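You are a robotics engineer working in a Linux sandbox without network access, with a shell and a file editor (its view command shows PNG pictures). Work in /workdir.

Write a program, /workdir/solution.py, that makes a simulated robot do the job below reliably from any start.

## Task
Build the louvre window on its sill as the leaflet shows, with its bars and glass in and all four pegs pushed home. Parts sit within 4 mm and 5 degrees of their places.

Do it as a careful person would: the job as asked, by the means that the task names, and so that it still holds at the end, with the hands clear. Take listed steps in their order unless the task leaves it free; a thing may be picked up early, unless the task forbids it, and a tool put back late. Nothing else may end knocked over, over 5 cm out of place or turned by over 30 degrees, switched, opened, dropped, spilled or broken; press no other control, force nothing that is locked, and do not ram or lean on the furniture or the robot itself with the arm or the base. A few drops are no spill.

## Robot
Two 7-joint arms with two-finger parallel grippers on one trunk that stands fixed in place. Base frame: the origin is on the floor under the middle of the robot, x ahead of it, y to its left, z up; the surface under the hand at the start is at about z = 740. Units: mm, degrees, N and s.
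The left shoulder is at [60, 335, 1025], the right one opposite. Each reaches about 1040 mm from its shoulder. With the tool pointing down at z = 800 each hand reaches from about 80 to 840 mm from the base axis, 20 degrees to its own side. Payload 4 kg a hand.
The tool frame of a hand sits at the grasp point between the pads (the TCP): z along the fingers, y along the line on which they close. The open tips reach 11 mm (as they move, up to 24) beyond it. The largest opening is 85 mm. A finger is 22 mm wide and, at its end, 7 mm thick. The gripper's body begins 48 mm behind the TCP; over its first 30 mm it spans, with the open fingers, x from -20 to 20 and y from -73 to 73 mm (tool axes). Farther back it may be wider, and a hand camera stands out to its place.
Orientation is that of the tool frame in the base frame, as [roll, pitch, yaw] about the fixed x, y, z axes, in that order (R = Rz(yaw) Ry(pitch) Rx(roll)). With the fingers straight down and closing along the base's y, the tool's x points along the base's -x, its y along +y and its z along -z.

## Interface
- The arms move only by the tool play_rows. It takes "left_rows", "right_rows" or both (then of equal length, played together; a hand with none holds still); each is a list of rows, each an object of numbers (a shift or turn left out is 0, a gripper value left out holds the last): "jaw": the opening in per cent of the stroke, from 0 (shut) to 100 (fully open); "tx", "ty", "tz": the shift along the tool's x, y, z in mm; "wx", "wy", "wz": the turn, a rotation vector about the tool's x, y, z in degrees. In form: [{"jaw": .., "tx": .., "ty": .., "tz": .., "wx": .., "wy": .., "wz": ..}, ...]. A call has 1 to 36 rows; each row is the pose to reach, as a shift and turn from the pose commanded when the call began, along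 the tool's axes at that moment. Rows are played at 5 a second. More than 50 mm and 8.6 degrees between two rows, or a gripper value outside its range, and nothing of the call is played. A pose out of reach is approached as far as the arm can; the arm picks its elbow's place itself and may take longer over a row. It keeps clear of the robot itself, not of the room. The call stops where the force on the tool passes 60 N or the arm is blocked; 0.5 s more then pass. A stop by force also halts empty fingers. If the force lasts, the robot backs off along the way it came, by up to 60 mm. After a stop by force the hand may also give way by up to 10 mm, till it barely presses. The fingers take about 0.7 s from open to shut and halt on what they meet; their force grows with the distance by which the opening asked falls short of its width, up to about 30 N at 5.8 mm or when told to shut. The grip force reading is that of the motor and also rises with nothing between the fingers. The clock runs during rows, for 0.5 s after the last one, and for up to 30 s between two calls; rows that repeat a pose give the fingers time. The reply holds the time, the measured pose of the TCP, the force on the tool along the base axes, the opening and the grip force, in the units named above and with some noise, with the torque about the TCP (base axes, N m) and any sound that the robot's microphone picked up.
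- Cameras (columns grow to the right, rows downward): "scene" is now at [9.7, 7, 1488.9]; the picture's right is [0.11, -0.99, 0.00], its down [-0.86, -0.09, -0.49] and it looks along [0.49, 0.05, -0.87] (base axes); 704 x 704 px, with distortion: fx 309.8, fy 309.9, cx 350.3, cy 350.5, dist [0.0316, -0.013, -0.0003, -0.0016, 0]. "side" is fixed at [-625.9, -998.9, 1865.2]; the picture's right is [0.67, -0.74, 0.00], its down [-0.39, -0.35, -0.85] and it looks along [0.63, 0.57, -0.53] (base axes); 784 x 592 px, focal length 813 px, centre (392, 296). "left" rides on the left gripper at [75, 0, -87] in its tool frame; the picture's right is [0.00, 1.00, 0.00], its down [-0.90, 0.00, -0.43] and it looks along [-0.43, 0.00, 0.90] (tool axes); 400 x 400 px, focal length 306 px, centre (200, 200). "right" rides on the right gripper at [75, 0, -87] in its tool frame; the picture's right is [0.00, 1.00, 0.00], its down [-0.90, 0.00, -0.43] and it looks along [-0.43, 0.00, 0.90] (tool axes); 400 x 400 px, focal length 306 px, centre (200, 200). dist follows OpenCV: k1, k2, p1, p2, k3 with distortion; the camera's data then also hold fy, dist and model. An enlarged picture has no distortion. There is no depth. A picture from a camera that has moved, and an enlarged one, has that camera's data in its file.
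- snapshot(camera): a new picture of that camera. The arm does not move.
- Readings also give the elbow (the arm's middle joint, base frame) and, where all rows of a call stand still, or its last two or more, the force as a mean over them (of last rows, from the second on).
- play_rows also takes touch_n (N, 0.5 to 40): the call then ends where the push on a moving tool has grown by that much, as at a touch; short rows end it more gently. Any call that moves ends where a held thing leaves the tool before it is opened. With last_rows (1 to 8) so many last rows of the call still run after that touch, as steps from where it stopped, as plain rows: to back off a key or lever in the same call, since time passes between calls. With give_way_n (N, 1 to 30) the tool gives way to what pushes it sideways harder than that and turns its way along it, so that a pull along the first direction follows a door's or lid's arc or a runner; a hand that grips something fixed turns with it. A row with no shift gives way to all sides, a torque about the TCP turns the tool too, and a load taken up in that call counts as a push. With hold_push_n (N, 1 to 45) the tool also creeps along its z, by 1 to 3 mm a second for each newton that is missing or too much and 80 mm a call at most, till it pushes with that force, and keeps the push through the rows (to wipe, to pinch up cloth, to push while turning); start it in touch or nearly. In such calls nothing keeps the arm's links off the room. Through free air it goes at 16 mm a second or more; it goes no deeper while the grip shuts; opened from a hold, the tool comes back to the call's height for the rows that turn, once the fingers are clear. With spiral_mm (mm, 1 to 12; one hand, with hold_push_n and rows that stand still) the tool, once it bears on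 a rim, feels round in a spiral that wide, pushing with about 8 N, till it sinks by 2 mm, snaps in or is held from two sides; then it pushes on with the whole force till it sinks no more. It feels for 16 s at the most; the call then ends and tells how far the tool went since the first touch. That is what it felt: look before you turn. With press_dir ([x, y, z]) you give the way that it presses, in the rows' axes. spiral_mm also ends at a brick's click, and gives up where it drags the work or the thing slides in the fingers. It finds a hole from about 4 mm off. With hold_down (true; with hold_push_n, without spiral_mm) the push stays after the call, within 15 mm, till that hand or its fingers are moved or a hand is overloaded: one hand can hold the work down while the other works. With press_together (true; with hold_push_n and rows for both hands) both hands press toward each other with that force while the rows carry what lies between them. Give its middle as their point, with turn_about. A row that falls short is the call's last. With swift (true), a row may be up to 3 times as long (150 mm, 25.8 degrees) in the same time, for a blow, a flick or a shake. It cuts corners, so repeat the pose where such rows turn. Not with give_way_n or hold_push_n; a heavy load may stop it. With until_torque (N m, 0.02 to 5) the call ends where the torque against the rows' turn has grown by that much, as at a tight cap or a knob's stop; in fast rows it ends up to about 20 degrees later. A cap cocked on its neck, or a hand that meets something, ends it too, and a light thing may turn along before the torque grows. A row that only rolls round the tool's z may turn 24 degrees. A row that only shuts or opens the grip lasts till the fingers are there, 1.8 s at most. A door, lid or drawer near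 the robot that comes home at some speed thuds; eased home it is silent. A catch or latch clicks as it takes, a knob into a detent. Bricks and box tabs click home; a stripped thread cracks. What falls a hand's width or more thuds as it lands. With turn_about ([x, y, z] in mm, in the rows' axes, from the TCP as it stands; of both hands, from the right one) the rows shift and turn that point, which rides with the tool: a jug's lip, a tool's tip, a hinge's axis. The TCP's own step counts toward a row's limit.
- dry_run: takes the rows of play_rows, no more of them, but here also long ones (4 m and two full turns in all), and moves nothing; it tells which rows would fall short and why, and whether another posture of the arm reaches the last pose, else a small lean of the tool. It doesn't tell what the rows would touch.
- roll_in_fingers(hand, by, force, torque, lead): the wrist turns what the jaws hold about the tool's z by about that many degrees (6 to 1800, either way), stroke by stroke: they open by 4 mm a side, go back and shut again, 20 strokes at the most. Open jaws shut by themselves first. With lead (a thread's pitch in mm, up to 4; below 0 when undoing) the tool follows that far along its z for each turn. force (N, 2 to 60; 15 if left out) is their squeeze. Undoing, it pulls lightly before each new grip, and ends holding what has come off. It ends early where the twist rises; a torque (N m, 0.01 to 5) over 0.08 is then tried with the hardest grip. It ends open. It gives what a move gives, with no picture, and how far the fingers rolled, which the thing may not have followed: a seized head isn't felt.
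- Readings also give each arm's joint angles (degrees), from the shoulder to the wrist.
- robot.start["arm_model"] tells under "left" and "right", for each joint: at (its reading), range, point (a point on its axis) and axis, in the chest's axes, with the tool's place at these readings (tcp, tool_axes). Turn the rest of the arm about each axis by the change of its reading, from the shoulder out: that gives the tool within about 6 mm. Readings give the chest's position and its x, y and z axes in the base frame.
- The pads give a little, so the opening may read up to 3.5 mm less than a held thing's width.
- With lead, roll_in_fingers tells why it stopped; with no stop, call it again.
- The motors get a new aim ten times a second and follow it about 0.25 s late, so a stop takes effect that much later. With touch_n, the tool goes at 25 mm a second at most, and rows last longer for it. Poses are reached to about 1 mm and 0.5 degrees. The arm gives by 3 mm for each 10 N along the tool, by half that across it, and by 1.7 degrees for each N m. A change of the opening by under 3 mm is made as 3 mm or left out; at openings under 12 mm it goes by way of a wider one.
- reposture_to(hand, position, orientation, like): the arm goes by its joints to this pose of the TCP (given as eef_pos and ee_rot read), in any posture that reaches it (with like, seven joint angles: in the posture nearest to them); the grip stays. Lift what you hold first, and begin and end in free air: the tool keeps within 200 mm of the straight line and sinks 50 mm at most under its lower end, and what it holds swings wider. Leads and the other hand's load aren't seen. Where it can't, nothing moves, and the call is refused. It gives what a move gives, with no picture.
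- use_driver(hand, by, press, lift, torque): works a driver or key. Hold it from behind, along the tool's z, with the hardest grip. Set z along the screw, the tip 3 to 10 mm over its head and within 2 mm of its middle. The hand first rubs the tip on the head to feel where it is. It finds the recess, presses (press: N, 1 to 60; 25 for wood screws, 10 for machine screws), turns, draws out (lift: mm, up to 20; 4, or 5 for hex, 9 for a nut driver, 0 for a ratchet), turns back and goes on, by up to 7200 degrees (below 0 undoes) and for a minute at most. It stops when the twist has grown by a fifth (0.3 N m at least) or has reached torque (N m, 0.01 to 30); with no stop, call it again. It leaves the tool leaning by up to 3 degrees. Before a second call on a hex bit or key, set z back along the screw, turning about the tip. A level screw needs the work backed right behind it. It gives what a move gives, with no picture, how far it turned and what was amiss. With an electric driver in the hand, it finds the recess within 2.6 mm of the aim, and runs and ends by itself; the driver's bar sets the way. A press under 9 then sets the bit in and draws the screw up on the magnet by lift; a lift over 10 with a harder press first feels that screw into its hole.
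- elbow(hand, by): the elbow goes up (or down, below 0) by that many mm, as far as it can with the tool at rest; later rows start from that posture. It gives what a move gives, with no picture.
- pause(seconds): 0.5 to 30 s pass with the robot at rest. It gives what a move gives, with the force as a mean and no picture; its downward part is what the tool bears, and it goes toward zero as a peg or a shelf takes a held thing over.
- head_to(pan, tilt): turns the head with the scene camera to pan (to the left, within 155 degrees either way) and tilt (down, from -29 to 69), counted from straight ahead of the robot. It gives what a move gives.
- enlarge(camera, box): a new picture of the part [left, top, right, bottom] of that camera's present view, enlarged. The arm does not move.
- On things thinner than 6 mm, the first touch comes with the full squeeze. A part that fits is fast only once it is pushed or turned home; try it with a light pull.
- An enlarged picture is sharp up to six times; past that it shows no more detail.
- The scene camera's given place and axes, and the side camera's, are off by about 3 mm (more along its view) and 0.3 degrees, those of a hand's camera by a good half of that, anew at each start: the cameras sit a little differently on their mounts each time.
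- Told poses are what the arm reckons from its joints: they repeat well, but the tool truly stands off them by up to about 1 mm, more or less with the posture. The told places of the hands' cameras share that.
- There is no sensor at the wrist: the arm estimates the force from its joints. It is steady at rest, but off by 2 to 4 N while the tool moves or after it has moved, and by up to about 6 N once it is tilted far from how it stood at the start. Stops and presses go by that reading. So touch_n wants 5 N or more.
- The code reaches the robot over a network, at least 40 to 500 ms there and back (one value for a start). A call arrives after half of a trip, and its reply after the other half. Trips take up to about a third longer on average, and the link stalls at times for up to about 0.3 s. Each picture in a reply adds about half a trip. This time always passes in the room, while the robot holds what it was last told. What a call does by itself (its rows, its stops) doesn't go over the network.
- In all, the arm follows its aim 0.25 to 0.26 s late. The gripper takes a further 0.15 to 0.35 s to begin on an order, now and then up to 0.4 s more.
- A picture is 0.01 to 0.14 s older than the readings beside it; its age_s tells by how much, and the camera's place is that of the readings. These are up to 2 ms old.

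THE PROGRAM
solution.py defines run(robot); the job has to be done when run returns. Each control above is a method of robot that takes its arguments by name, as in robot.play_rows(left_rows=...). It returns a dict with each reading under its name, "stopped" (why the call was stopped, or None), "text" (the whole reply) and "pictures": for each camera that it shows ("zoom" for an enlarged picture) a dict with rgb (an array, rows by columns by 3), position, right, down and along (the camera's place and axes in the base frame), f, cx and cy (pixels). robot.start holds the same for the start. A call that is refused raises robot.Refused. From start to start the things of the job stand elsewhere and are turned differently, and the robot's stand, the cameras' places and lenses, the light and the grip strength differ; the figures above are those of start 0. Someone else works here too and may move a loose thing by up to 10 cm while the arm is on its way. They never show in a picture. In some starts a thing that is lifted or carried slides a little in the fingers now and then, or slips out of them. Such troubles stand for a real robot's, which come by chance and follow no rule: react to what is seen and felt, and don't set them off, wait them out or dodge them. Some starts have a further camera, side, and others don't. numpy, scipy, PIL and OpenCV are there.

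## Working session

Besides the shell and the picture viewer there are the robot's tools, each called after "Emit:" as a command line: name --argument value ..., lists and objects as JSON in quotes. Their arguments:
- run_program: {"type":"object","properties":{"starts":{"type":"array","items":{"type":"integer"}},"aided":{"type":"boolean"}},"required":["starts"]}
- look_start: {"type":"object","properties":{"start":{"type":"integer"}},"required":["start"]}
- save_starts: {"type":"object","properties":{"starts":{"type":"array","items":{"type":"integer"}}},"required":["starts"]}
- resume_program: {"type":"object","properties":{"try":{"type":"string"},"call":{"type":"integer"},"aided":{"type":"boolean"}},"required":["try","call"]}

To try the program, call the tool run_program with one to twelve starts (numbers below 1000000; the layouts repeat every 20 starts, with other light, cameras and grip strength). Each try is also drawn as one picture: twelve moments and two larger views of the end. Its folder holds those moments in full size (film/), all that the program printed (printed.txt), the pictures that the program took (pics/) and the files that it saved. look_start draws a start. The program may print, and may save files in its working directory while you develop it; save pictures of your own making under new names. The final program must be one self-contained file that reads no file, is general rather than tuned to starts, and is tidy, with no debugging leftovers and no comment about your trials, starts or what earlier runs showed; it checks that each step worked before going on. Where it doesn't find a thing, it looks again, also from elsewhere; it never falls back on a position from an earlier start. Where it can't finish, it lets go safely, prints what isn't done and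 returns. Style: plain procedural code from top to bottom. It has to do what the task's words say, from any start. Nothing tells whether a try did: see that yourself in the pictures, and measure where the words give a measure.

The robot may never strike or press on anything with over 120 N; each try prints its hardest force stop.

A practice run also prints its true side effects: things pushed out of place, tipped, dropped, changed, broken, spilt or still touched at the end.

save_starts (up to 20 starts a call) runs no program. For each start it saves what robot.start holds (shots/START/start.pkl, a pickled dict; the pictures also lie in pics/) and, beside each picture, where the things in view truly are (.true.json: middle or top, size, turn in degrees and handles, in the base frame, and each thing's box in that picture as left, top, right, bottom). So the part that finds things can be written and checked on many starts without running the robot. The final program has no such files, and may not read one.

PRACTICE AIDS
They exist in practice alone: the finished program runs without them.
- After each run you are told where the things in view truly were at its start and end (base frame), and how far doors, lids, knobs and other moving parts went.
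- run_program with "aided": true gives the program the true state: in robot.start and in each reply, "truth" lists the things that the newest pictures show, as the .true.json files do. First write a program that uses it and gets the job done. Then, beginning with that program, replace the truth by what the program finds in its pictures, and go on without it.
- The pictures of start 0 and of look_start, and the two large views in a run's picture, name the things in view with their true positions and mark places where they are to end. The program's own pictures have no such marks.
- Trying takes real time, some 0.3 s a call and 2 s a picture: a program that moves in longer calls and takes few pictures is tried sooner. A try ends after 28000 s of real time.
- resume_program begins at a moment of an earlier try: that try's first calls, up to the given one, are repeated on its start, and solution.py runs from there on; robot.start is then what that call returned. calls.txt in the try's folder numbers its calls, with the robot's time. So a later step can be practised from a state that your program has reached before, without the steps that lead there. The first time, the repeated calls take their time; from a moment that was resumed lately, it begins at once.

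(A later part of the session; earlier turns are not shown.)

```bash
cd /workdir && cat build.sh && wc -l dev/*.py && cat dev/10_head.py dev/20_vision.py
```

```text
#!/bin/bash
# build.sh [run-file] -> dev solution ; build.sh final -> tidy solution
cd /workdir
if [ "$1" = final ]; then cat dev/[1-8]0_*.py dev/90_run.py | grep -v '#D$' > solution.py
else cat dev/[1-8]0_*.py dev/dbg.py ${1:-dev/90_run.py} > solution.py; fi
python -m py_compile solution.py && wc -l solution.py
  228 dev/10_head.py
  302 dev/20_vision.py
  166 dev/30_motion.py
  129 dev/40_find.py
  104 dev/50_handle.py
  214 dev/60_steps.py
   20 dev/90_run.py
   47 dev/base0.py
   61 dev/dbg.py
   50 dev/ik.py
    7 dev/lay.py
   73 dev/off.py
   27 dev/t1.py
   22 dev/t10.py
   14 dev/t11.py
   30 dev/t12.py
   51 dev/t13.py
   12 dev/t14.py
   16 dev/t15.py
   15 dev/t16.py
   47 dev/t2.py
   37 dev/t3.py
   18 dev/t4.py
   10 dev/t5.py
   30 dev/t6.py
   13 dev/t7.py
    8 dev/t8.py
   16 dev/t9.py
   65 dev/tools.py
 1832 total
"""Builds the louvre window: bars, jambs, sill pegs, glass blades, head rail, head pegs.

Every part has an outline model that is fitted to the edges in the pictures: where it
lies, again in the fingers just before it goes in, and once more where it ends.
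Poses are 4 x 4 matrices in the base frame, in mm. The sill's frame has its origin in the
middle of its top, x away from the robot, y along the sill and z up.
"""
import cv2
import numpy as np
from scipy.spatial.transform import Rotation

TABLE = 740.0
CLEAR = 1090.0                      # an empty hand at this height passes over everything
UP = np.array([0.0, 0.0, 1.0])
HANDS = ("left", "right")
SHOULDER = {"left": np.array([60.0, 335.0, 1025.0]), "right": np.array([60.0, -335.0, 1025.0])}
PARKED = {"left": [-19.0, 12.0, -10.0, 68.0, 2.0, 100.0, 160.0], "right": [-29.0, 14.0, -25.0, 67.0, 6.0, 100.0, 156.0]}
WRIST = 309.5                       # from the grasp point back to the wrist

FRAME_X = -33.0                     # the plane of the jambs and the head rail, on the sill
JAMB_Y = 139.0
BAR_X, BAR_PITCH = -13.0, 44.0
BAR_LENGTH, BAR_DEPTH = 254.0, 30.0
JAMB_HEIGHT, TENON = 210.0, 29.0
CLIP_LEAN, CLIP_PITCH, CLIP_DEPTH = 30.0, 66.0, 63.5
PEG_HEAD, PEG_SHAFT, PEG_ROOM = 16.0, 50.0, 105.0
PRESS = 44.0                        # the push that a peg gets at the most, in N
ROLLS = (0, -10, 10, -19, 19, -27, 27)  # how far the hand may be rolled about a peg

# Slack: how far a thing may be off, along and about its own axes (mm, degrees).
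ON_TABLE = (10, 10, 0, 0, 0, 5)
IN_FINGERS = (4, 1, 5, 0.7, 3, 0.7)
BAR_PLAY = (0, 0, 0, 1.8, 1.8, 0)
LENS = (1, 1, 1, 0.1, 0.1, 0.1)

GAMMA = 1.8
# Colours, as log(red / green) and log(blue / green) beyond those of the table.
TINT = {"wood": (0.95, -0.3), "beech": (0.48, -0.13), "glass": (0.1, 0.19)}

job = {}                            # the robot, its last readings, its cameras and the parts


class Trouble(Exception):
    """A step that could not be done."""


class Astray(Trouble):
    """A part has left the fingers, or is not where it was put."""


# ---------------------------------------------------------------- geometry

def shift(x=0.0, y=0.0, z=0.0):
    pose = np.eye(4)
    pose[:3, 3] = x, y, z
    return pose


def turn(axis, degrees):
    pose = np.eye(4)
    pose[:3, :3] = Rotation.from_euler(axis, degrees, degrees=True).as_matrix()
    return pose


def from_twist(twist):
    """The pose for a shift (mm) and a rotation vector (degrees)."""
    pose = shift(*twist[:3])
    pose[:3, :3] = Rotation.from_rotvec(twist[3:], degrees=True).as_matrix()
    return pose


def between(start, end):
    """The shift and rotation vector that lead from start to end, in the axes of start."""
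    step = inverse(start) @ end
    return np.r_[step[:3, 3], Rotation.from_matrix(step[:3, :3]).as_rotvec(degrees=True)]


def inverse(pose):
    return np.linalg.inv(pose)


def apply(pose, points):
    return np.asarray(points, float) @ pose[:3, :3].T + pose[:3, 3]


def norm(vector):
    return np.linalg.norm(vector, axis=-1)


def yaw_of(pose):
    return np.degrees(np.arctan2(pose[1, 0], pose[0, 0]))


def level(pose):
    """The pose with its place and heading, stood upright."""
    return shift(*pose[:3, 3]) @ turn("z", yaw_of(pose))


def pointing(lean=0.0, spin=0.0):
    """A tool that points down, spun about its axis, its fingers leaning ahead."""
    return turn("y", -lean) @ turn("z", spin) @ turn("y", 180)


# ---------------------------------------------------------------- models of the parts
# A model has solid boxes that hide what lies behind them, sharp edges (points with
# their directions), round pieces whose outline depends on the view, and spots of colour.

def box(low, high, pose=np.eye(4)):
    low, high = np.array(low, float), np.array(high, float)
    return pose @ shift(*(low + high) / 2), np.abs(high - low) / 2


def line(a, b, step=3.0):
    a, b = np.array(a, float), np.array(b, float)
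    count = max(1, int(norm(b - a) / step))
    points = a + np.outer((np.arange(count) + 0.5) / count, b - a)
    return np.hstack([points, np.tile((b - a) / norm(b - a), (count, 1))])


def box_edges(solid, step=3.0):
    pose, half = solid
    edges = []
    for axis in range(3):
        for a, b in ((1, 1), (1, -1), (-1, 1), (-1, -1)):
            ends = np.roll([[-1, a, b], [1, a, b]], axis, axis=1) * half
            edges.append(line(*apply(pose, ends), step))
    return np.vstack(edges)


def rectangle(pose, half_x, half_y, step=2.0):
    corners = apply(pose, [(-half_x, -half_y, 0), (half_x, -half_y, 0), (half_x, half_y, 0), (-half_x, half_y, 0)])
    return np.vstack([line(corners[i - 1], corners[i], step) for i in range(4)])


def ring(pose, radius, count=20):
    angle = np.arange(count) * 2 * np.pi / count
    cos, sin, zero = np.cos(angle), np.sin(angle), np.zeros(count)
    return np.hstack([apply(pose, radius * np.c_[cos, sin, zero]), np.c_[-sin, cos, zero] @ pose[:3, :3].T])


def turned_piece(pose, profile):
    """Points on a round piece; profile lists (z, radius)."""
    return np.vstack([ring(pose @ shift(z=z), radius, 32)[:, :3] for z, radius in profile])


def model(solids, edges=(), rounds=(), spots=(), tint=None):
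    return {"solids": solids, "edges": np.vstack([np.zeros((0, 6)), *edges]), "rounds": rounds,
            "spots": np.vstack([np.zeros((0, 6)), *spots])[:, :3], "tint": tint}


def beam_model(depth, length, height, middle, mortise, bar_radius, peg_z):
    """The sill or the head rail; the origin is in the middle of its top."""
    solid = box((-depth / 2, -length / 2, -height), (depth / 2, length / 2, 0))
    edges = [box_edges(solid, 5.0)]
    for y in (-JAMB_Y, JAMB_Y):
        edges.append(rectangle(shift(middle, y), mortise[0] / 2, mortise[1] / 2))
        edges.append(ring(shift(-depth / 2, y, peg_z) @ turn("y", 90), 4.5, 32))
    for k in range(-2, 3):
        edges.append(ring(shift(middle + BAR_X - FRAME_X, k * BAR_PITCH), bar_radius, 14))
    spots = [rectangle(np.eye(4), depth / 2 - 5, length / 2 - 8, 25.0)]
    return model([solid], edges, spots=spots, tint="wood")


def clip_frame(index):
    """A clip's floor in the jamb's frame: z runs out of its mouth, x across it."""
    return shift(6.8, 0, 7.2 + CLIP_PITCH * index) @ turn("y", -CLIP_LEAN)


def jamb_model(side):
    """The left (side 1) or right (-1) jamb; the origin is in the middle of its lower shoulder."""
    top = JAMB_HEIGHT + TENON
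    solids = [box((-29, -14, 0), (29, 14, JAMB_HEIGHT)),
              box((-9, -14, JAMB_HEIGHT), (9, 14, top - 4)), box((-9, -14, 4 - TENON), (9, 14, 0))]
    solids += [box((-6.4, -14 * side, -3), (6.4, -27.4 * side, CLIP_DEPTH), clip_frame(k)) for k in range(3)]
    edges = [box_edges(solid, step) for solid, step in zip(solids, (4, 2, 2, 5, 5, 5))]
    edges += [rectangle(shift(z=z), 6, 11) for z in (top, -TENON)]
    edges += [ring(shift(-9, 0, z) @ turn("y", 90), 5.0) for z in (JAMB_HEIGHT + 15, -15)]
    spots = [line((-24, 8 * side, 10), (-24, 8 * side, JAMB_HEIGHT - 10), 15), line((0, 0, JAMB_HEIGHT), (0, 0, top - 4))]
    return model(solids, edges, spots=spots, tint="wood")


def bar_model():
    """The origin is at the foot."""
    profile = [(0, 2), (5, 5), (BAR_LENGTH - 5, 5), (BAR_LENGTH, 2)]
    return model([box((-3.6, -3.6, 3), (3.6, 3.6, BAR_LENGTH - 3))], rounds=[turned_piece(np.eye(4), profile)])


def peg_model():
    """The origin is under the head; x runs along the shaft."""
    head = turned_piece(turn("y", 90), [(-PEG_HEAD, 6.2), (0.5 - PEG_HEAD, 7.2), (1.5 - PEG_HEAD, 7.7), (-1, 7.7), (0, 7)])
    shaft = turned_piece(turn("y", 90), [(0, 4.1), (PEG_SHAFT - 6, 4.1), (PEG_SHAFT, 2.5)])
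    solids = [box((-PEG_HEAD, -5.4, -5.4), (0, 5.4, 5.4)), box((0, -2.9, -2.9), (PEG_SHAFT - 4, 2.9, 2.9))]
    return model(solids, rounds=[head, shaft])


def blade_model():
    """The origin is in the middle of the lower edge; y runs along the blade."""
    solid = box((-2.5, -123, 0), (2.5, 123, 76))
    edges = [rectangle(shift(z=76), 2.5, 123, 4.0)]
    edges += [rectangle(shift(0, y, 38) @ turn("x", 90), 2.5, 38) for y in (-123, 123)]
    edges += [line((-2.5, y, 76), (2.5, y, 76), 0.6) for y in (-123, 123)]
    return model([solid], edges, spots=[line((0, -122, 76), (0, 122, 76), 6)], tint="glass")


def block_model(length, width, height):
    """A beech holder; the origin is in the middle of its top."""
    solid = box((-length / 2, -width / 2, -height), (length / 2, width / 2, 0))
    spots = [rectangle(np.eye(4), length / 2 - 6, width / 2 - 6, 15.0)]
    return model([solid], [box_edges(solid)], spots=spots, tint="beech")


def new_part(name, shape, pose, holder=None):
    """A thing of the job. One that has a holder goes where that goes, and is given in its frame."""
    part = {"name": name, "model": shape, "holder": holder, "pose": holder["pose"] @ pose if holder else pose}
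    job["parts"].append(part)
    return part


def contents(holder):
    return [part for part in job["parts"] if part["holder"] is holder]


def relocate(thing, pose, apart=()):
    """Notes a thing's new pose, and with it those of what it holds, but for the parts listed."""
    for part in contents(thing):
        if not any(part is other for other in apart):
            part["pose"] = pose @ inverse(thing["pose"]) @ part["pose"]
    thing["pose"] = pose

# ---------------------------------------------------------------- pictures

def lens_pose(camera):
    """Where a camera is told to be now."""
    return job["scene"]["told"] if camera == "scene" else tool_pose(camera) @ job[camera]["on_tool"]


def told_pose(picture):
    pose = shift(*picture["position"])
    pose[:3, :3] = Rotation.from_matrix(np.c_[picture["right"], picture["down"], picture["along"]]).as_matrix()
    return pose


def develop(rgb):
    """Linear light, in which edges lie true, and log brightness, in which shadows matter little."""
    rgb = rgb.astype(np.float32)
    shade = np.log(cv2.GaussianBlur(rgb, (0, 0), 1.0) + 12)
    slopes = [cv2.Sobel(shade, cv2.CV_32F, *way) / 8 for way in ((1, 0), (0, 1))]
    return {"light": cv2.GaussianBlur((rgb + 12) ** GAMMA, (0, 0), 0.8), "size": len(rgb), "slopes": slopes,
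            "tints": shade[..., ::2] - shade[..., 1:2],
            "grain": max(0.002, float(np.median(norm(slopes[0][::3, ::3]))))}


def set_up_cameras():
    for camera in ("scene",) + HANDS:
        picture = job["last"]["pictures"][camera]
        job[camera] = {"told": told_pose(picture), "f": picture["f"], "size": picture["rgb"].shape[0],
                       "centre": np.array([picture["cx"], picture["cy"]]), "mount": np.eye(4)}
        if camera in HANDS:
            tool = tool_pose(camera)
            job[camera].update(pose=tool, model=model([]), on_tool=inverse(tool) @ told_pose(picture))


def arm_solids(hand, own_camera):
    """Rough boxes round an arm, to know what it hides."""
    tool, half = tool_pose(hand), job["last"][hand + "_width"] / 2
    solids = []
    for side in (-1, 1):
        solids.append(box((-11.5, side * half, -30), (11.5, side * (half + 8), finger_reach(2 * half) + 0.5), tool))
        solids.append(box((-18, side * (half + 2), -80), (18, side * (half + 36), -12), tool))
    if not own_camera:
        solids += [box((-46, -46, -350), (46, 46, -80), tool), box((0, -48, -185), (85, 48, -140), tool),
                   box((20, -20, -140), (100, 20, -80), tool), box((-21, -45 - half, -80), (21, 45 + half, -47), tool)]
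        elbow = np.array(job["last"][hand + "_elbow"])
        for end in (SHOULDER[hand], apply(tool, (0, 0, -310))):
            link = shift(*elbow)
            link[:3, :3] = Rotation.align_vectors([end - elbow], [(0, 0, 1)])[0].as_matrix()
            solids.append(box((-50, -50, -50), (50, 50, norm(end - elbow) + 50), link))
    return solids


def look(camera, points=None, margin=15.0):
    """A picture, enlarged round the given points as far as that shows more."""
    lens = job[camera]
    size, low = lens["size"], np.zeros(2)
    if points is not None:
        seen = apply(inverse(lens_pose(camera) @ lens["mount"]), np.atleast_2d(points))
        depth = np.maximum(seen[:, 2:], 20.0)
        pixels, pad = lens["centre"] + lens["f"] * seen[:, :2] / depth, margin * lens["f"] / depth
        first, last = np.clip((pixels - pad).min(0), 0, size), np.clip((pixels + pad).max(0), 0, size)
        size = np.clip((last - first).max(), size / 6, size)
        low = np.clip((first + last - size) / 2, 0, lens["size"] - size)
    picture = job["robot"].enlarge(camera=camera, box=[float(v) for v in (*low, *(low + size))])["pictures"]["zoom"]
    view = {"camera": camera, "told": told_pose(picture), "f": picture["f"], **develop(picture["rgb"]),
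            "centre": np.array([picture["cx"], picture["cy"]]),
            "arms": [solid for hand in HANDS for solid in arm_solids(hand, hand == camera)]}
    view["pose"] = view["told"] @ lens["mount"]
    if "table" not in lens:
        colours = view["tints"].reshape(-1, 2)
        lens["table"] = np.median(colours[colours[:, 0] < np.percentile(colours[:, 0], 8) + 0.1], axis=0)
    return view


def project(view, points):
    seen = apply(inverse(view["pose"]), points)
    return view["centre"] + view["f"] * seen[..., :2] / np.maximum(seen[..., 2:], 1.0)


def sample(image, pixels):
    pixels = (pixels - 0.5).astype(np.float32)
    return cv2.remap(image, pixels[..., 0], pixels[..., 1], cv2.INTER_LINEAR, borderMode=cv2.BORDER_REPLICATE)


def hidden(points, eye, solids):
    """Which points lie in or behind one of the boxes."""
    covered = np.zeros(len(points), bool)
    for pose, half in solids:
        start = (points - pose[:3, 3]) @ pose[:3, :3]
        ray = (eye - pose[:3, 3]) @ pose[:3, :3] - start + 1e-9
        near, far = (-half + 0.05 - start) / ray, (half - 0.05 - start) / ray
        enter, leave = np.minimum(near, far).max(1), np.maximum(near, far).min(1)
        covered |= (enter < leave) & (leave > 0) & (enter < 1)
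    return covered


def solids_of(part):
    return [(part["pose"] @ pose, half) for pose, half in part["model"]["solids"]]


def members(thing):
    """A hand or a rack that has no model of its own is known by what it holds."""
    return [thing] if thing["model"]["solids"] else contents(thing)


def corners(thing):
    signs = np.array(np.meshgrid(*[(-1, 1)] * 3)).reshape(3, -1).T
    return np.vstack([apply(pose, signs * half) for part in members(thing) for pose, half in solids_of(part)])


def outline(view, thing, alone=False):
    """The edges that the view should show, in the thing's frame.

    For a thing taken alone, only itself and its contents count as hiding them.
    """
    others = [thing] + contents(thing) if alone else job["parts"]
    cover = [solid for part in others if part["model"]["tint"] != "glass" for solid in solids_of(part)]
    found = [np.zeros((0, 6))]
    for part in members(thing):
        edges = [part["model"]["edges"]]
        for cloud in part["model"]["rounds"]:
            pixels = project(view, apply(part["pose"], cloud)).astype(np.float32)
            hull = cloud[cv2.convexHull(pixels, returnPoints=False)[:, 0]]
            edges += [line(hull[i - 1], hull[i], 2.5) for i in range(len(hull))]
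        edges = np.vstack(edges)
        if not alone:
            pixels = project(view, apply(part["pose"], edges[:, :3]))
            edges = edges[((pixels > 4) & (pixels < view["size"] - 4)).all(1)]
        solids = cover + solids_of(part) + ([] if alone else view["arms"])
        edges = edges[~hidden(apply(part["pose"], edges[:, :3]), view["pose"][:3, 3], solids)]
        seat = inverse(thing["pose"]) @ part["pose"]
        found.append(np.c_[apply(seat, edges[:, :3]), edges[:, 3:] @ seat[:3, :3].T])
    return np.vstack(found)


def match_edges(view, part, reach):
    """Looks to both sides of the part's outline for the picture's edges, reach mm far.

    Gives the outline's points in the part's frame, the way in space that each is measured
    along, and how far that way the picture's edge lies (nan where there is none).
    """
    edges = outline(view, part)
    if len(edges) == 0:
        return np.zeros((0, 3)), np.zeros((0, 3)), np.zeros(0)
    points = apply(part["pose"], edges[:, :3])
    pixels = project(view, points)
    along = project(view, points + 0.1 * edges[:, 3:] @ part["pose"][:3, :3].T) - pixels
    along /= norm(along)[:, None] + 1e-9
    across = np.c_[-along[:, 1], along[:, 0]]
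    seen = apply(inverse(view["pose"]), points)
    scale = view["f"] / seen[:, 2]
    width = max(reach * np.median(scale), 2.0)
    steps = np.arange(-np.ceil(width) - 1, np.ceil(width) + 1.1, 0.5)
    grid = pixels[:, None] + steps[None, :, None] * across[:, None]
    profile = sum(sample(view["light"], grid + k * along[:, None]) for k in (-2, 0, 2))
    profile /= GAMMA * np.exp(np.log(profile).mean(1, keepdims=True))
    slope, steps = norm(profile[:, 2:] - profile[:, :-2]), steps[1:-1]
    before, peak, after = slope[:, :-2], slope[:, 1:-1], slope[:, 2:]
    merit = np.sqrt(peak) * ((peak >= before) & (peak > after) & (peak > 3 * view["grain"]))
    merit *= np.exp(-(steps[1:-1] / width) ** 2)
    best = np.arange(len(points)), merit.argmax(1)
    bend = np.minimum(before[best] - 2 * peak[best] + after[best], -1e-9)
    offset = steps[1:-1][best[1]] + 0.25 * (before[best] - after[best]) / bend
    way = np.c_[across, -(across * seen[:, :2]).sum(1) / seen[:, 2]] @ view["pose"][:3, :3].T
    return edges[:, :3], way, np.where(merit[best] > 0, offset / scale, np.nan)


def support(views, part):
    """The share of the part's visible outline that has an edge in the pictures. Glare blurs that of glass."""
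    tolerance = 1.5 if part["model"]["tint"] == "glass" else 0.8
    offsets = np.concatenate([match_edges(view, part, 1.25 * tolerance)[2] for view in views])
    return np.sum(np.abs(offsets) < tolerance) / max(len(offsets), 20)


def fit(views, free, reach=3.0, mounts=None, expected=None):
    """Moves parts until their outlines lie on the pictures' edges.

    free lists (part, slack), the slack being how far it may be off its present (or expected)
    pose along and about its own axes. mounts gives a slack to cameras. Gives their fitted mounts.
    """
    mounts = mounts or {}
    seats = {view["camera"]: inverse(view["told"]) @ view["pose"] for view in views}
    nodes = [part for part, _ in free] + [{"pose": seats[camera]} for camera in mounts]
    slack = np.concatenate([np.array(s, float) for s in [s for _, s in free] + list(mounts.values())]) + 1e-4
    priors = (expected or [part["pose"] for part, _ in free]) + [job[camera]["mount"] for camera in mounts]
    column = {camera: 6 * (len(free) + i) for i, camera in enumerate(mounts)}
    for reach in np.geomspace(reach, 1.0, 6):
        rows, offsets = [], []
        for view in views:
            for i, (part, _) in enumerate(free):
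                points, way, offset = match_edges(view, part, reach)
                found = np.isfinite(offset)
                points, way = points[found], way[found]
                row = np.zeros((len(points), len(slack)))
                local = way @ part["pose"][:3, :3]
                row[:, 6 * i:6 * i + 6] = np.c_[local, np.radians(np.cross(points, local))]
                if view["camera"] in mounts:
                    seen, local = apply(inverse(view["pose"]) @ part["pose"], points), way @ view["pose"][:3, :3]
                    first = column[view["camera"]]
                    row[:, first:first + 6] = -np.c_[local, np.radians(np.cross(seen, local))]
                rows.append(row)
                offsets.append(offset[found])
        rows, offsets = np.vstack(rows), np.concatenate(offsets)
        drift = np.concatenate([between(prior, node["pose"]) for prior, node in zip(priors, nodes)])
        step = np.zeros(len(slack))
        for spread in reach * np.array([1, 0.5, 0.3, 0.25, 0.25]):
            weighted = rows.T / (1 + ((offsets - rows @ step) / spread) ** 2) ** 2
            step = np.linalg.solve(weighted @ rows + np.diag(slack ** -2), weighted @ offsets - drift / slack ** 2)
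        for node, twist in zip(nodes, step.reshape(-1, 6)):
            relocate(node, node["pose"] @ from_twist(twist), apart=nodes)
        for view in views:
            if view["camera"] in mounts:
                view["pose"] = view["told"] @ nodes[column[view["camera"]] // 6]["pose"]
    return {camera: nodes[first // 6]["pose"] for camera, first in column.items()}


def edge_distances(view):
    """For eight directions, each pixel's distance from the nearest edge of that direction."""
    if "distances" not in view:
        dx, dy = view["slopes"]
        strongest = np.argmax(dx ** 2 + dy ** 2, axis=2)[..., None]
        dx, dy = (np.take_along_axis(slope, strongest, 2)[..., 0] for slope in (dx, dy))
        counts = [np.clip(slope * 20 / view["grain"], -30000, 30000).astype(np.int16) for slope in (dx, dy)]
        edges = cv2.Canny(*counts, 50, 100, L2gradient=True) > 0
        direction = np.arctan2(dy, dx) * 8 / np.pi
        maps = [~(edges & (np.abs((direction - k) % 8 - 4) < 0.9)) for k in range(8)]
        view["distances"] = np.stack([cv2.distanceTransform(m.astype(np.uint8), cv2.DIST_L2, 3) for m in maps])
    return view["distances"]


def rate_poses(view, part, edges, spots, twists, grain):
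    """How well the edges and the spots of colour would match the view at each twist of the part."""
    seen_from = inverse(view["pose"]) @ part["pose"]
    turns = (seen_from[:3, :3] @ Rotation.from_rotvec(twists[:, 3:], degrees=True).as_matrix()).astype(np.float32)
    origins = apply(seen_from, twists[:, :3]).astype(np.float32)[:, :, None]

    def place(points):
        seen = turns @ points.T.astype(np.float32) + origins
        scale = np.float32(view["f"]) / np.maximum(seen[:, 2], 1)
        u, v = seen[:, 0] * scale + np.float32(view["centre"][0]), seen[:, 1] * scale + np.float32(view["centre"][1])
        inside = (u > 0) & (v > 0) & (u < view["size"]) & (v < view["size"])
        return u, v, (v.astype(int) * inside, u.astype(int) * inside), inside, scale

    u, v, pixel, inside, scale = place(edges[:, :3])
    u2, v2 = place(edges[:, :3] + edges[:, 3:])[:2]
    direction = np.rint(np.arctan2(v2 - v, u2 - u) * (8 / np.pi)).astype(int) % 8
    distance = edge_distances(view)[(direction, *pixel)] / (grain * scale + 1)
    rating = (np.maximum(1 - distance, 0) * inside).mean(1)
    for tint, points in spots.items():
        _, _, pixel, inside, _ = place(points)
        rating *= 0.2 + 0.8 * (likeness(view, tint)[pixel] * inside).mean(1)
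    return rating


def likeness(view, tint):
    """How much each pixel has that colour, from 0 to 1."""
    if tint not in view:
        off = view["tints"] - job[view["camera"]]["table"] - TINT[tint]
        view[tint] = np.exp(-(norm(off) / (0.1 + 0.25 * norm(TINT[tint]))) ** 4)
    return view[tint]


def search(views, thing, span):
    """Moves the thing to its best match within span, along and about its own axes."""
    random, span = np.random.default_rng(0), np.array(span, float)
    wide = span[:3].max() > 30
    shown = [(view, outline(view, thing, alone=wide)) for view in views]
    shown = [(view, random.permutation(edges)[:160], len(edges)) for view, edges in shown if len(edges) > 5]
    if not shown:
        return
    spots = {}
    if wide and members(thing)[0]["model"]["tint"]:
        points = [apply(inverse(thing["pose"]) @ part["pose"], part["model"]["spots"]) for part in members(thing)]
        spots[members(thing)[0]["model"]["tint"]] = random.permutation(np.vstack(points))[:40]
    points = np.vstack([edges for _, edges, _ in shown])[:, :3]
    levers = np.r_[1, 1, 1, [np.radians(norm(np.delete(points, axis, 1)).max()) for axis in range(3)]]
    twists = random.uniform(-span, span, (40000 if wide else 3000, 6))
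    twists[0] = 0
    for grain in (12, 6, 3, 1.5) if wide else (5, 2.5, 1.2):
        rating = sum(count * np.concatenate([rate_poses(view, thing, edges, spots, twists[i:i + 4000], grain)
                                             for i in range(0, len(twists), 4000)]) for view, edges, count in shown)
        best = twists[np.argsort(-rating)[:100]]
        jitter = random.normal(0, grain / 3, (3000, 6)) / levers
        twists = np.clip(np.vstack([best, np.repeat(best, 30, axis=0) + jitter]), -span, span)
    relocate(thing, thing["pose"] @ from_twist(best[0]))


def measure(views, thing, span, slack):
    """Finds a thing's pose within span of where it is expected. Gives the share of its outline that is seen there."""
    expected = thing["pose"]
    search(views, thing, span)
    fit(views, [(thing, slack)], 2.0, expected=[expected])
    return support(views, thing)


def align(view, anchor, span):
    """Roughly corrects a view's pose, so that it shows the anchor where that is known to be."""
    pose = anchor["pose"]
    if len(outline(view, anchor)) >= 15:
        search([view], anchor, span)
        view["pose"] = pose @ inverse(anchor["pose"]) @ view["pose"]
        relocate(anchor, pose)
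```

```bash
cd /workdir && cat dev/30_motion.py dev/40_find.py
```

```text
# ---------------------------------------------------------------- motion

def tool_pose(hand):
    pose = shift(*job["last"][hand + "_eef_pos"])
    pose[:3, :3] = Rotation.from_euler("xyz", job["last"][hand + "_ee_rot"], degrees=True).as_matrix()
    return pose


def finger_reach(opening):
    """How far the finger tips lie beyond the grasp point."""
    return 24 - 57 * (1 - np.sqrt(1 - (opening / 114 - 0.1) ** 2))


def call(control, **arguments):
    """Works a control of the robot, and makes sure that the hands still hold their parts."""
    reply = getattr(job["robot"], control)(**arguments)
    job["last"] = {**job["last"], **reply}
    for hand in HANDS:
        relocate(job[hand], tool_pose(hand))
        for part in contents(job[hand]):
            if reply[hand + "_width"] < job[hand]["width"] - 3:
                part["holder"] = None
                raise Astray("the %s slipped out of the fingers" % part["name"])
    return reply


def path(start, poses, stride):
    """Even steps along straight legs through the poses, with a rest at each corner."""
    steps = []
    for pose in poses:
        twist = between(start, pose)
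        count = int(np.ceil(max(norm(twist[:3]) / stride, norm(twist[3:]) / 7.5)))
        steps += [start @ from_twist(twist * (i + 1) / count) for i in range(count)] + [pose]
        start = pose
    return steps


def as_row(start, end):
    return dict(zip(("tx", "ty", "tz", "wx", "wy", "wz"), map(float, between(start, end))))


def play(hand, start, steps, opening=None, **options):
    """Plays the steps as rows. Tells whether they ran to their end."""
    while steps:
        batch, steps = steps[:36], steps[36:]
        rows = [as_row(start, step) for step in batch]
        if opening is not None:
            rows = [{**row, "jaw": float(min(opening / 0.85, 100))} for row in rows]
        if call("play_rows", **{hand + "_rows": rows}, **options)["stopped"]:
            call("pause", seconds=0.5)
            return False
        start = batch[-1]
    return True


def move(hand, *poses, stride=40.0, opening=None):
    """Moves the tool through free air, by way of the poses."""
    if max(strain(hand, pose) for pose in poses) > 12: note("STRAIN", hand, fmt([strain(hand, pose) for pose in poses]))  #D
    done = play(hand, tool_pose(hand), path(tool_pose(hand), poses, stride), opening)
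    if norm(between(poses[-1], tool_pose(hand))) > 3: note("SHORT", hand, fmt(between(poses[-1], tool_pose(hand))), job["last"][hand + "_joint angles"])  #D
    if not done or norm(between(poses[-1], tool_pose(hand))) > 15:
        raise Trouble("the %s arm did not get where it was sent" % hand)


def settle(hand, goal, point=(0, 0, 0)):
    """Moves the tool to the goal nearby, and a point that rides with it exactly so."""
    move(hand, goal, stride=10.0)
    for _ in range(2):
        miss = apply(goal, point) - apply(tool_pose(hand), point)
        if norm(miss) > 0.6:
            move(hand, shift(*miss) @ tool_pose(hand))


def feel(hand, goal, force, stride=2.0):
    """Moves the tool until it meets something. Tells whether it reached the goal first."""
    return play(hand, tool_pose(hand), path(tool_pose(hand), [goal], stride), touch_n=force)


def wiggle(hand, way, radius):
    """Moves the tool in small circles while it presses lightly along the way."""
    start = tool_pose(hand)
    way = way @ start[:3, :3]
    axes = Rotation.align_vectors([way], [UP])[0].as_matrix()
    circles = [(min(i, 24 - i, 3) / 3 * radius, i * np.pi / 6) for i in range(1, 25)]
    steps = [start @ shift(*axes @ (r * np.cos(angle), r * np.sin(angle), 0)) for r, angle in circles]
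    play(hand, start, steps, hold_push_n=6, press_dir=way.tolist())


def press(way, distance):
    """Presses the right hand along the way until it stands firm, distance mm at most.

    The left hand bears the push. The arms give under it, so after each step they are
    driven back toward their lines, and in the end they are eased off together.
    """
    def readings(name):
        return np.array([job["last"][hand + name] for hand in HANDS])

    def drive(steps, shares):
        aims[:] += steps
        rows = {hand + "_rows": [as_row(tool, shift(*step * share) @ tool) for share in shares]
                for hand, tool, step in zip(HANDS, tools, steps)}
        return not call("play_rows", **rows)["stopped"]

    tools, origins, unloaded = [tool_pose(hand) for hand in HANDS], readings("_eef_pos"), readings("_force")
    aims, before = np.zeros((2, 3)), 0.0
    for _ in range(50):
        gone, load = readings("_eef_pos") - origins, readings("_force") - unloaded
        depth = (gone[1] - gone[0]) @ way
        note("press", fmt(gone), fmt(aims - gone), fmt(load), job["last"]["left_ee_rot"], job["last"]["right_ee_rot"])  #D
        if norm(load).max() > PRESS or norm(aims - gone).max() > 27 or depth > distance:
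            break
        across = 0.15 * load - 0.5 * gone
        along = [-1.5 * gone[0] @ way, 2.2 + np.clip(depth - before, 0, 2)]
        before = depth
        if not drive(across + np.outer(along - across @ way, way), (0.7, 1)):
            return
    drive(readings("_eef_pos") - origins - aims, np.r_[1:9, 8] / 8)
    note("eased", fmt(readings("_eef_pos") - origins), fmt(readings("_force") - unloaded))  #D


def set_jaws(hand, opening):
    """Opens or shuts the fingers to that many mm, and gives their opening."""
    call("play_rows", **{hand + "_rows": [{"jaw": float(min(opening / 0.85, 100))}] * 2})
    return job["last"][hand + "_width"]


def raised(pose, by):
    return shift(z=by) @ pose


def aloft(hand, pose, height):
    """The tool's pose, raised to that height. An empty hand is tipped between its fingers as its reach requires."""
    pose = raised(pose, max(height - pose[2, 3], 0))
    tipped = [pose @ turn("y", angle) for angle in (0, 15, -15, 30, -30, 45, -45)]
    return pose if contents(job[hand]) else min(tipped, key=lambda tool: strain(hand, tool) + 999 * (tool[2, 2] > -0.45))


def travel(hand, goal, opening=None, height=CLEAR):
    """Goes up, over everything on the table, and down to the goal."""
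    start = tool_pose(hand)
    way = [aloft(hand, pose, height) for pose in (start, goal)]
    if norm(start[:2, 3] - goal[:2, 3]) < 15 and norm(between(start, goal)[3:]) < 10:
        way = []
    move(hand, *way, goal, opening=opening)


def park():
    """Puts the empty hands out of the way, their elbows out of the head's view."""
    for hand, side in zip(HANDS, (1, -1)):
        if contents(job[hand]):
            continue
        goal = shift(450, 410 * side, 1180) @ pointing(0, 30 * side)
        if norm(between(tool_pose(hand), goal)) > 10:
            travel(hand, goal)
        if side * job["last"][hand + "_elbow"][1] < 320:
            note("reposture", hand, job["last"][hand + "_joint angles"], job["last"][hand + "_elbow"])  #D
            call("reposture_to", hand=hand, position=goal[:3, 3].tolist(), orientation=[180.0, 0.0, side * -150.0],
                 like=PARKED[hand])
            note("    ->", job["last"][hand + "_joint angles"], job["last"][hand + "_elbow"], pp(tool_pose(hand)))  #D


def strain(hand, pose):
    """How far the arm would be stretched or folded beyond its easy reach."""
    reach = norm(apply(pose, (0, 0, -WRIST)) - SHOULDER[hand])
    return max(255 - reach, reach - 680, 0)

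# ---------------------------------------------------------------- finding things

def spot(views, thing, span=(8, 8, 0, 0, 0, 3)):
    """Fits a thing that stands on the table to the views. Tells whether it is there; if not, it keeps its pose."""
    before = thing["pose"]
    there = measure(views, thing, span, ON_TABLE) > 0.55
    note("spot", thing["name"], [v["id"] for v in views], pp(thing["pose"]), fmt(between(before, thing["pose"])), "%.2f" % support(views, thing))  #D
    if not there:
        draw(views, [thing])  #D
        relocate(thing, before)
    return there


def find(thing):
    """Searches the table round a thing with the head's camera and, failing that, with a free hand's."""
    span = (200, 170, 0, 0, 0, 45)
    park()
    region = [corners(thing) + (x, y, 0) for x in (-span[0], span[0]) for y in (-span[1], span[1])]
    if spot([look("scene", np.vstack(region))], thing, span):
        spot([look("scene", corners(thing), 30)], thing)
        return
    x, y = thing["pose"][:2, 3]
    hand, side = ("left", 1) if y > 0 else ("right", -1)
    for ahead in () if contents(job[hand]) else (0, -100, 100):
        travel(hand, shift(x + ahead - 100, y, 1170) @ pointing(0, 15 * side))
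        if spot([look(hand)], thing, span):
            return
    raise Trouble("cannot find the " + thing["name"])


def survey():
    """Finds the sill, the rail and the holders of the other parts, each on its side of the table."""
    sill = new_part("sill", beam_model(124, 370, 40, FRAME_X, (18.8, 28.8), 5.25, -15), shift(550, 30, TABLE + 40))
    rail = new_part("head rail", beam_model(58, 350, 32, 0, (19.6, 29.6), 6.4, -16), shift(450, 30, TABLE + 32))
    rack = new_part("bar rack", block_model(220, 80, 40), shift(520, -220, TABLE + 40))
    block = new_part("peg block", block_model(55, 128, 37), shift(520, -340, TABLE + 37))
    stand = new_part("jamb stand", block_model(220, 80, 40), shift(520, 300, TABLE + 40))
    crate = new_part("rack of glass", model([]), shift(550, 450, TABLE + 10))
    job.update(sill=sill, rail=rail, rack=rack, block=block)
    job["bars"] = [new_part("bar", bar_model(), shift(42 * k, 0, -32), rack) for k in range(-2, 3)]
    for bar, hole in zip(job["bars"], (2, 1, 0, -1, -2)):
        bar["hole"] = hole
    job["jambs"] = [new_part("jamb", jamb_model(side), shift(-60 * side), stand) for side in (1, -1)]
    job["blades"] = [new_part("glass blade", blade_model(), shift(0, y) @ turn("z", 90), crate) for y in (-36, 0, 36)]
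    for y in (-48, -16, 16, 48):
        new_part("peg", peg_model(), shift(-27.5, y, -14), block)
    things = [sill, rail, rack, block, stand]
    for thing in things:
        find(thing)
    calibrate(things)
    find(crate)


def calibrate(things):
    """Fits the cameras' mounts, so that all their views agree on the things on the table."""
    sill, rail = things[:2]
    for _ in range(3):
        close = []
        middle = (sill["pose"][:3, 3] + rail["pose"][:3, 3]) / 2
        for hand, side in (("right", -1), ("left", 1)):
            close.append(look(hand))
            for yaw, back, aside, lean in ((-15, 30, 80, 0), (15, 120, 0, 15), (75, 40, 30, 0)):
                move(hand, shift(middle[0] - back, middle[1] + side * aside, CLEAR) @ turn("z", side * yaw) @ pointing(lean))
                close.append(look(hand))
            park()
        far = [look("scene", np.vstack([corners(thing) for thing in group]), 30) for group in (things[:2], things[2:4], things[4:])]
        if fit_mounts(close, far, things):
            return
        for thing in things:
            find(thing)
    raise Trouble("the cameras do not agree on where the things are")


def fit_mounts(close, far, things):
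    """Places the things by the hands' views, and the head's camera by the things. Tells whether the views then agree."""
    free = [(thing, ON_TABLE) for thing in things]
    slack = {hand: (2, 2, 2, 0.2, 0.2, 0.2) for hand in HANDS}
    for thing in things:
        search(close, thing, (25, 25, 0, 0, 0, 2))
    fit(close, free, 6.0, slack)
    align(far[0], things[0], (25, 25, 0, 0, 0, 2))
    for view in far:
        view["pose"] = far[0]["pose"]
    for reach in (5.0, 2.0):
        mounts = fit(close + far, free, reach, {"scene": (3, 3, 6, 0.3, 0.3, 0.3), **slack})
    agreement = [support(views, thing) for views in (close[:4], close[4:], far) for thing in things[:2]]
    for camera, mount in mounts.items(): note("mount", camera, pp(mount))  #D
    for thing in things: note(thing["name"], pp(thing["pose"]), fmt([support([v], thing) for v in close + far], 2))  #D
    note("agreement", fmt(agreement, 2))  #D
    if min(agreement) > 0.7:
        for camera, mount in mounts.items():
            job[camera]["mount"] = mount
    return min(agreement) > 0.7


def view_window():
    """A picture of the window with the arms out of the way, and the sill fitted to it."""
    sill = job["sill"]
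    for _ in range(2):
        park()
        views = [look("scene", np.vstack([corners(part) for part in [sill] + contents(sill)]), 20)]
        if spot(views, sill):
            return views
        find(sill)
    raise Trouble("cannot see the sill")


def locate(views, part, seats, play):
    """Looks for a part within play of these poses on the sill. Gives how far it is off the first, along and about its axes."""
    sill, found = job["sill"], []
    part["holder"] = sill
    for seat in seats:
        relocate(part, sill["pose"] @ seat)
        found.append((measure(views, part, play, np.array(play) / 2 + 0.3), part["pose"]))
    seen, pose = max(found, key=lambda result: result[0])
    relocate(part, pose)
    note("inspect", part["name"], views[0]["id"], fmt(between(sill["pose"] @ seats[0], pose)), fmt([f[0] for f in found], 2)); draw(views, [sill, part])  #D
    if seen < 0.55:
        part["holder"] = None
        raise Astray("the %s is not in its place" % part["name"])
    return between(sill["pose"] @ seats[0], pose)


def inspect(part, seats, play):
    """Locates a part that has just been put on the sill, in a new picture."""
    part["holder"] = job["sill"]
    relocate(part, job["sill"]["pose"] @ seats[0])
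    return locate(view_window(), part, seats, play)
```

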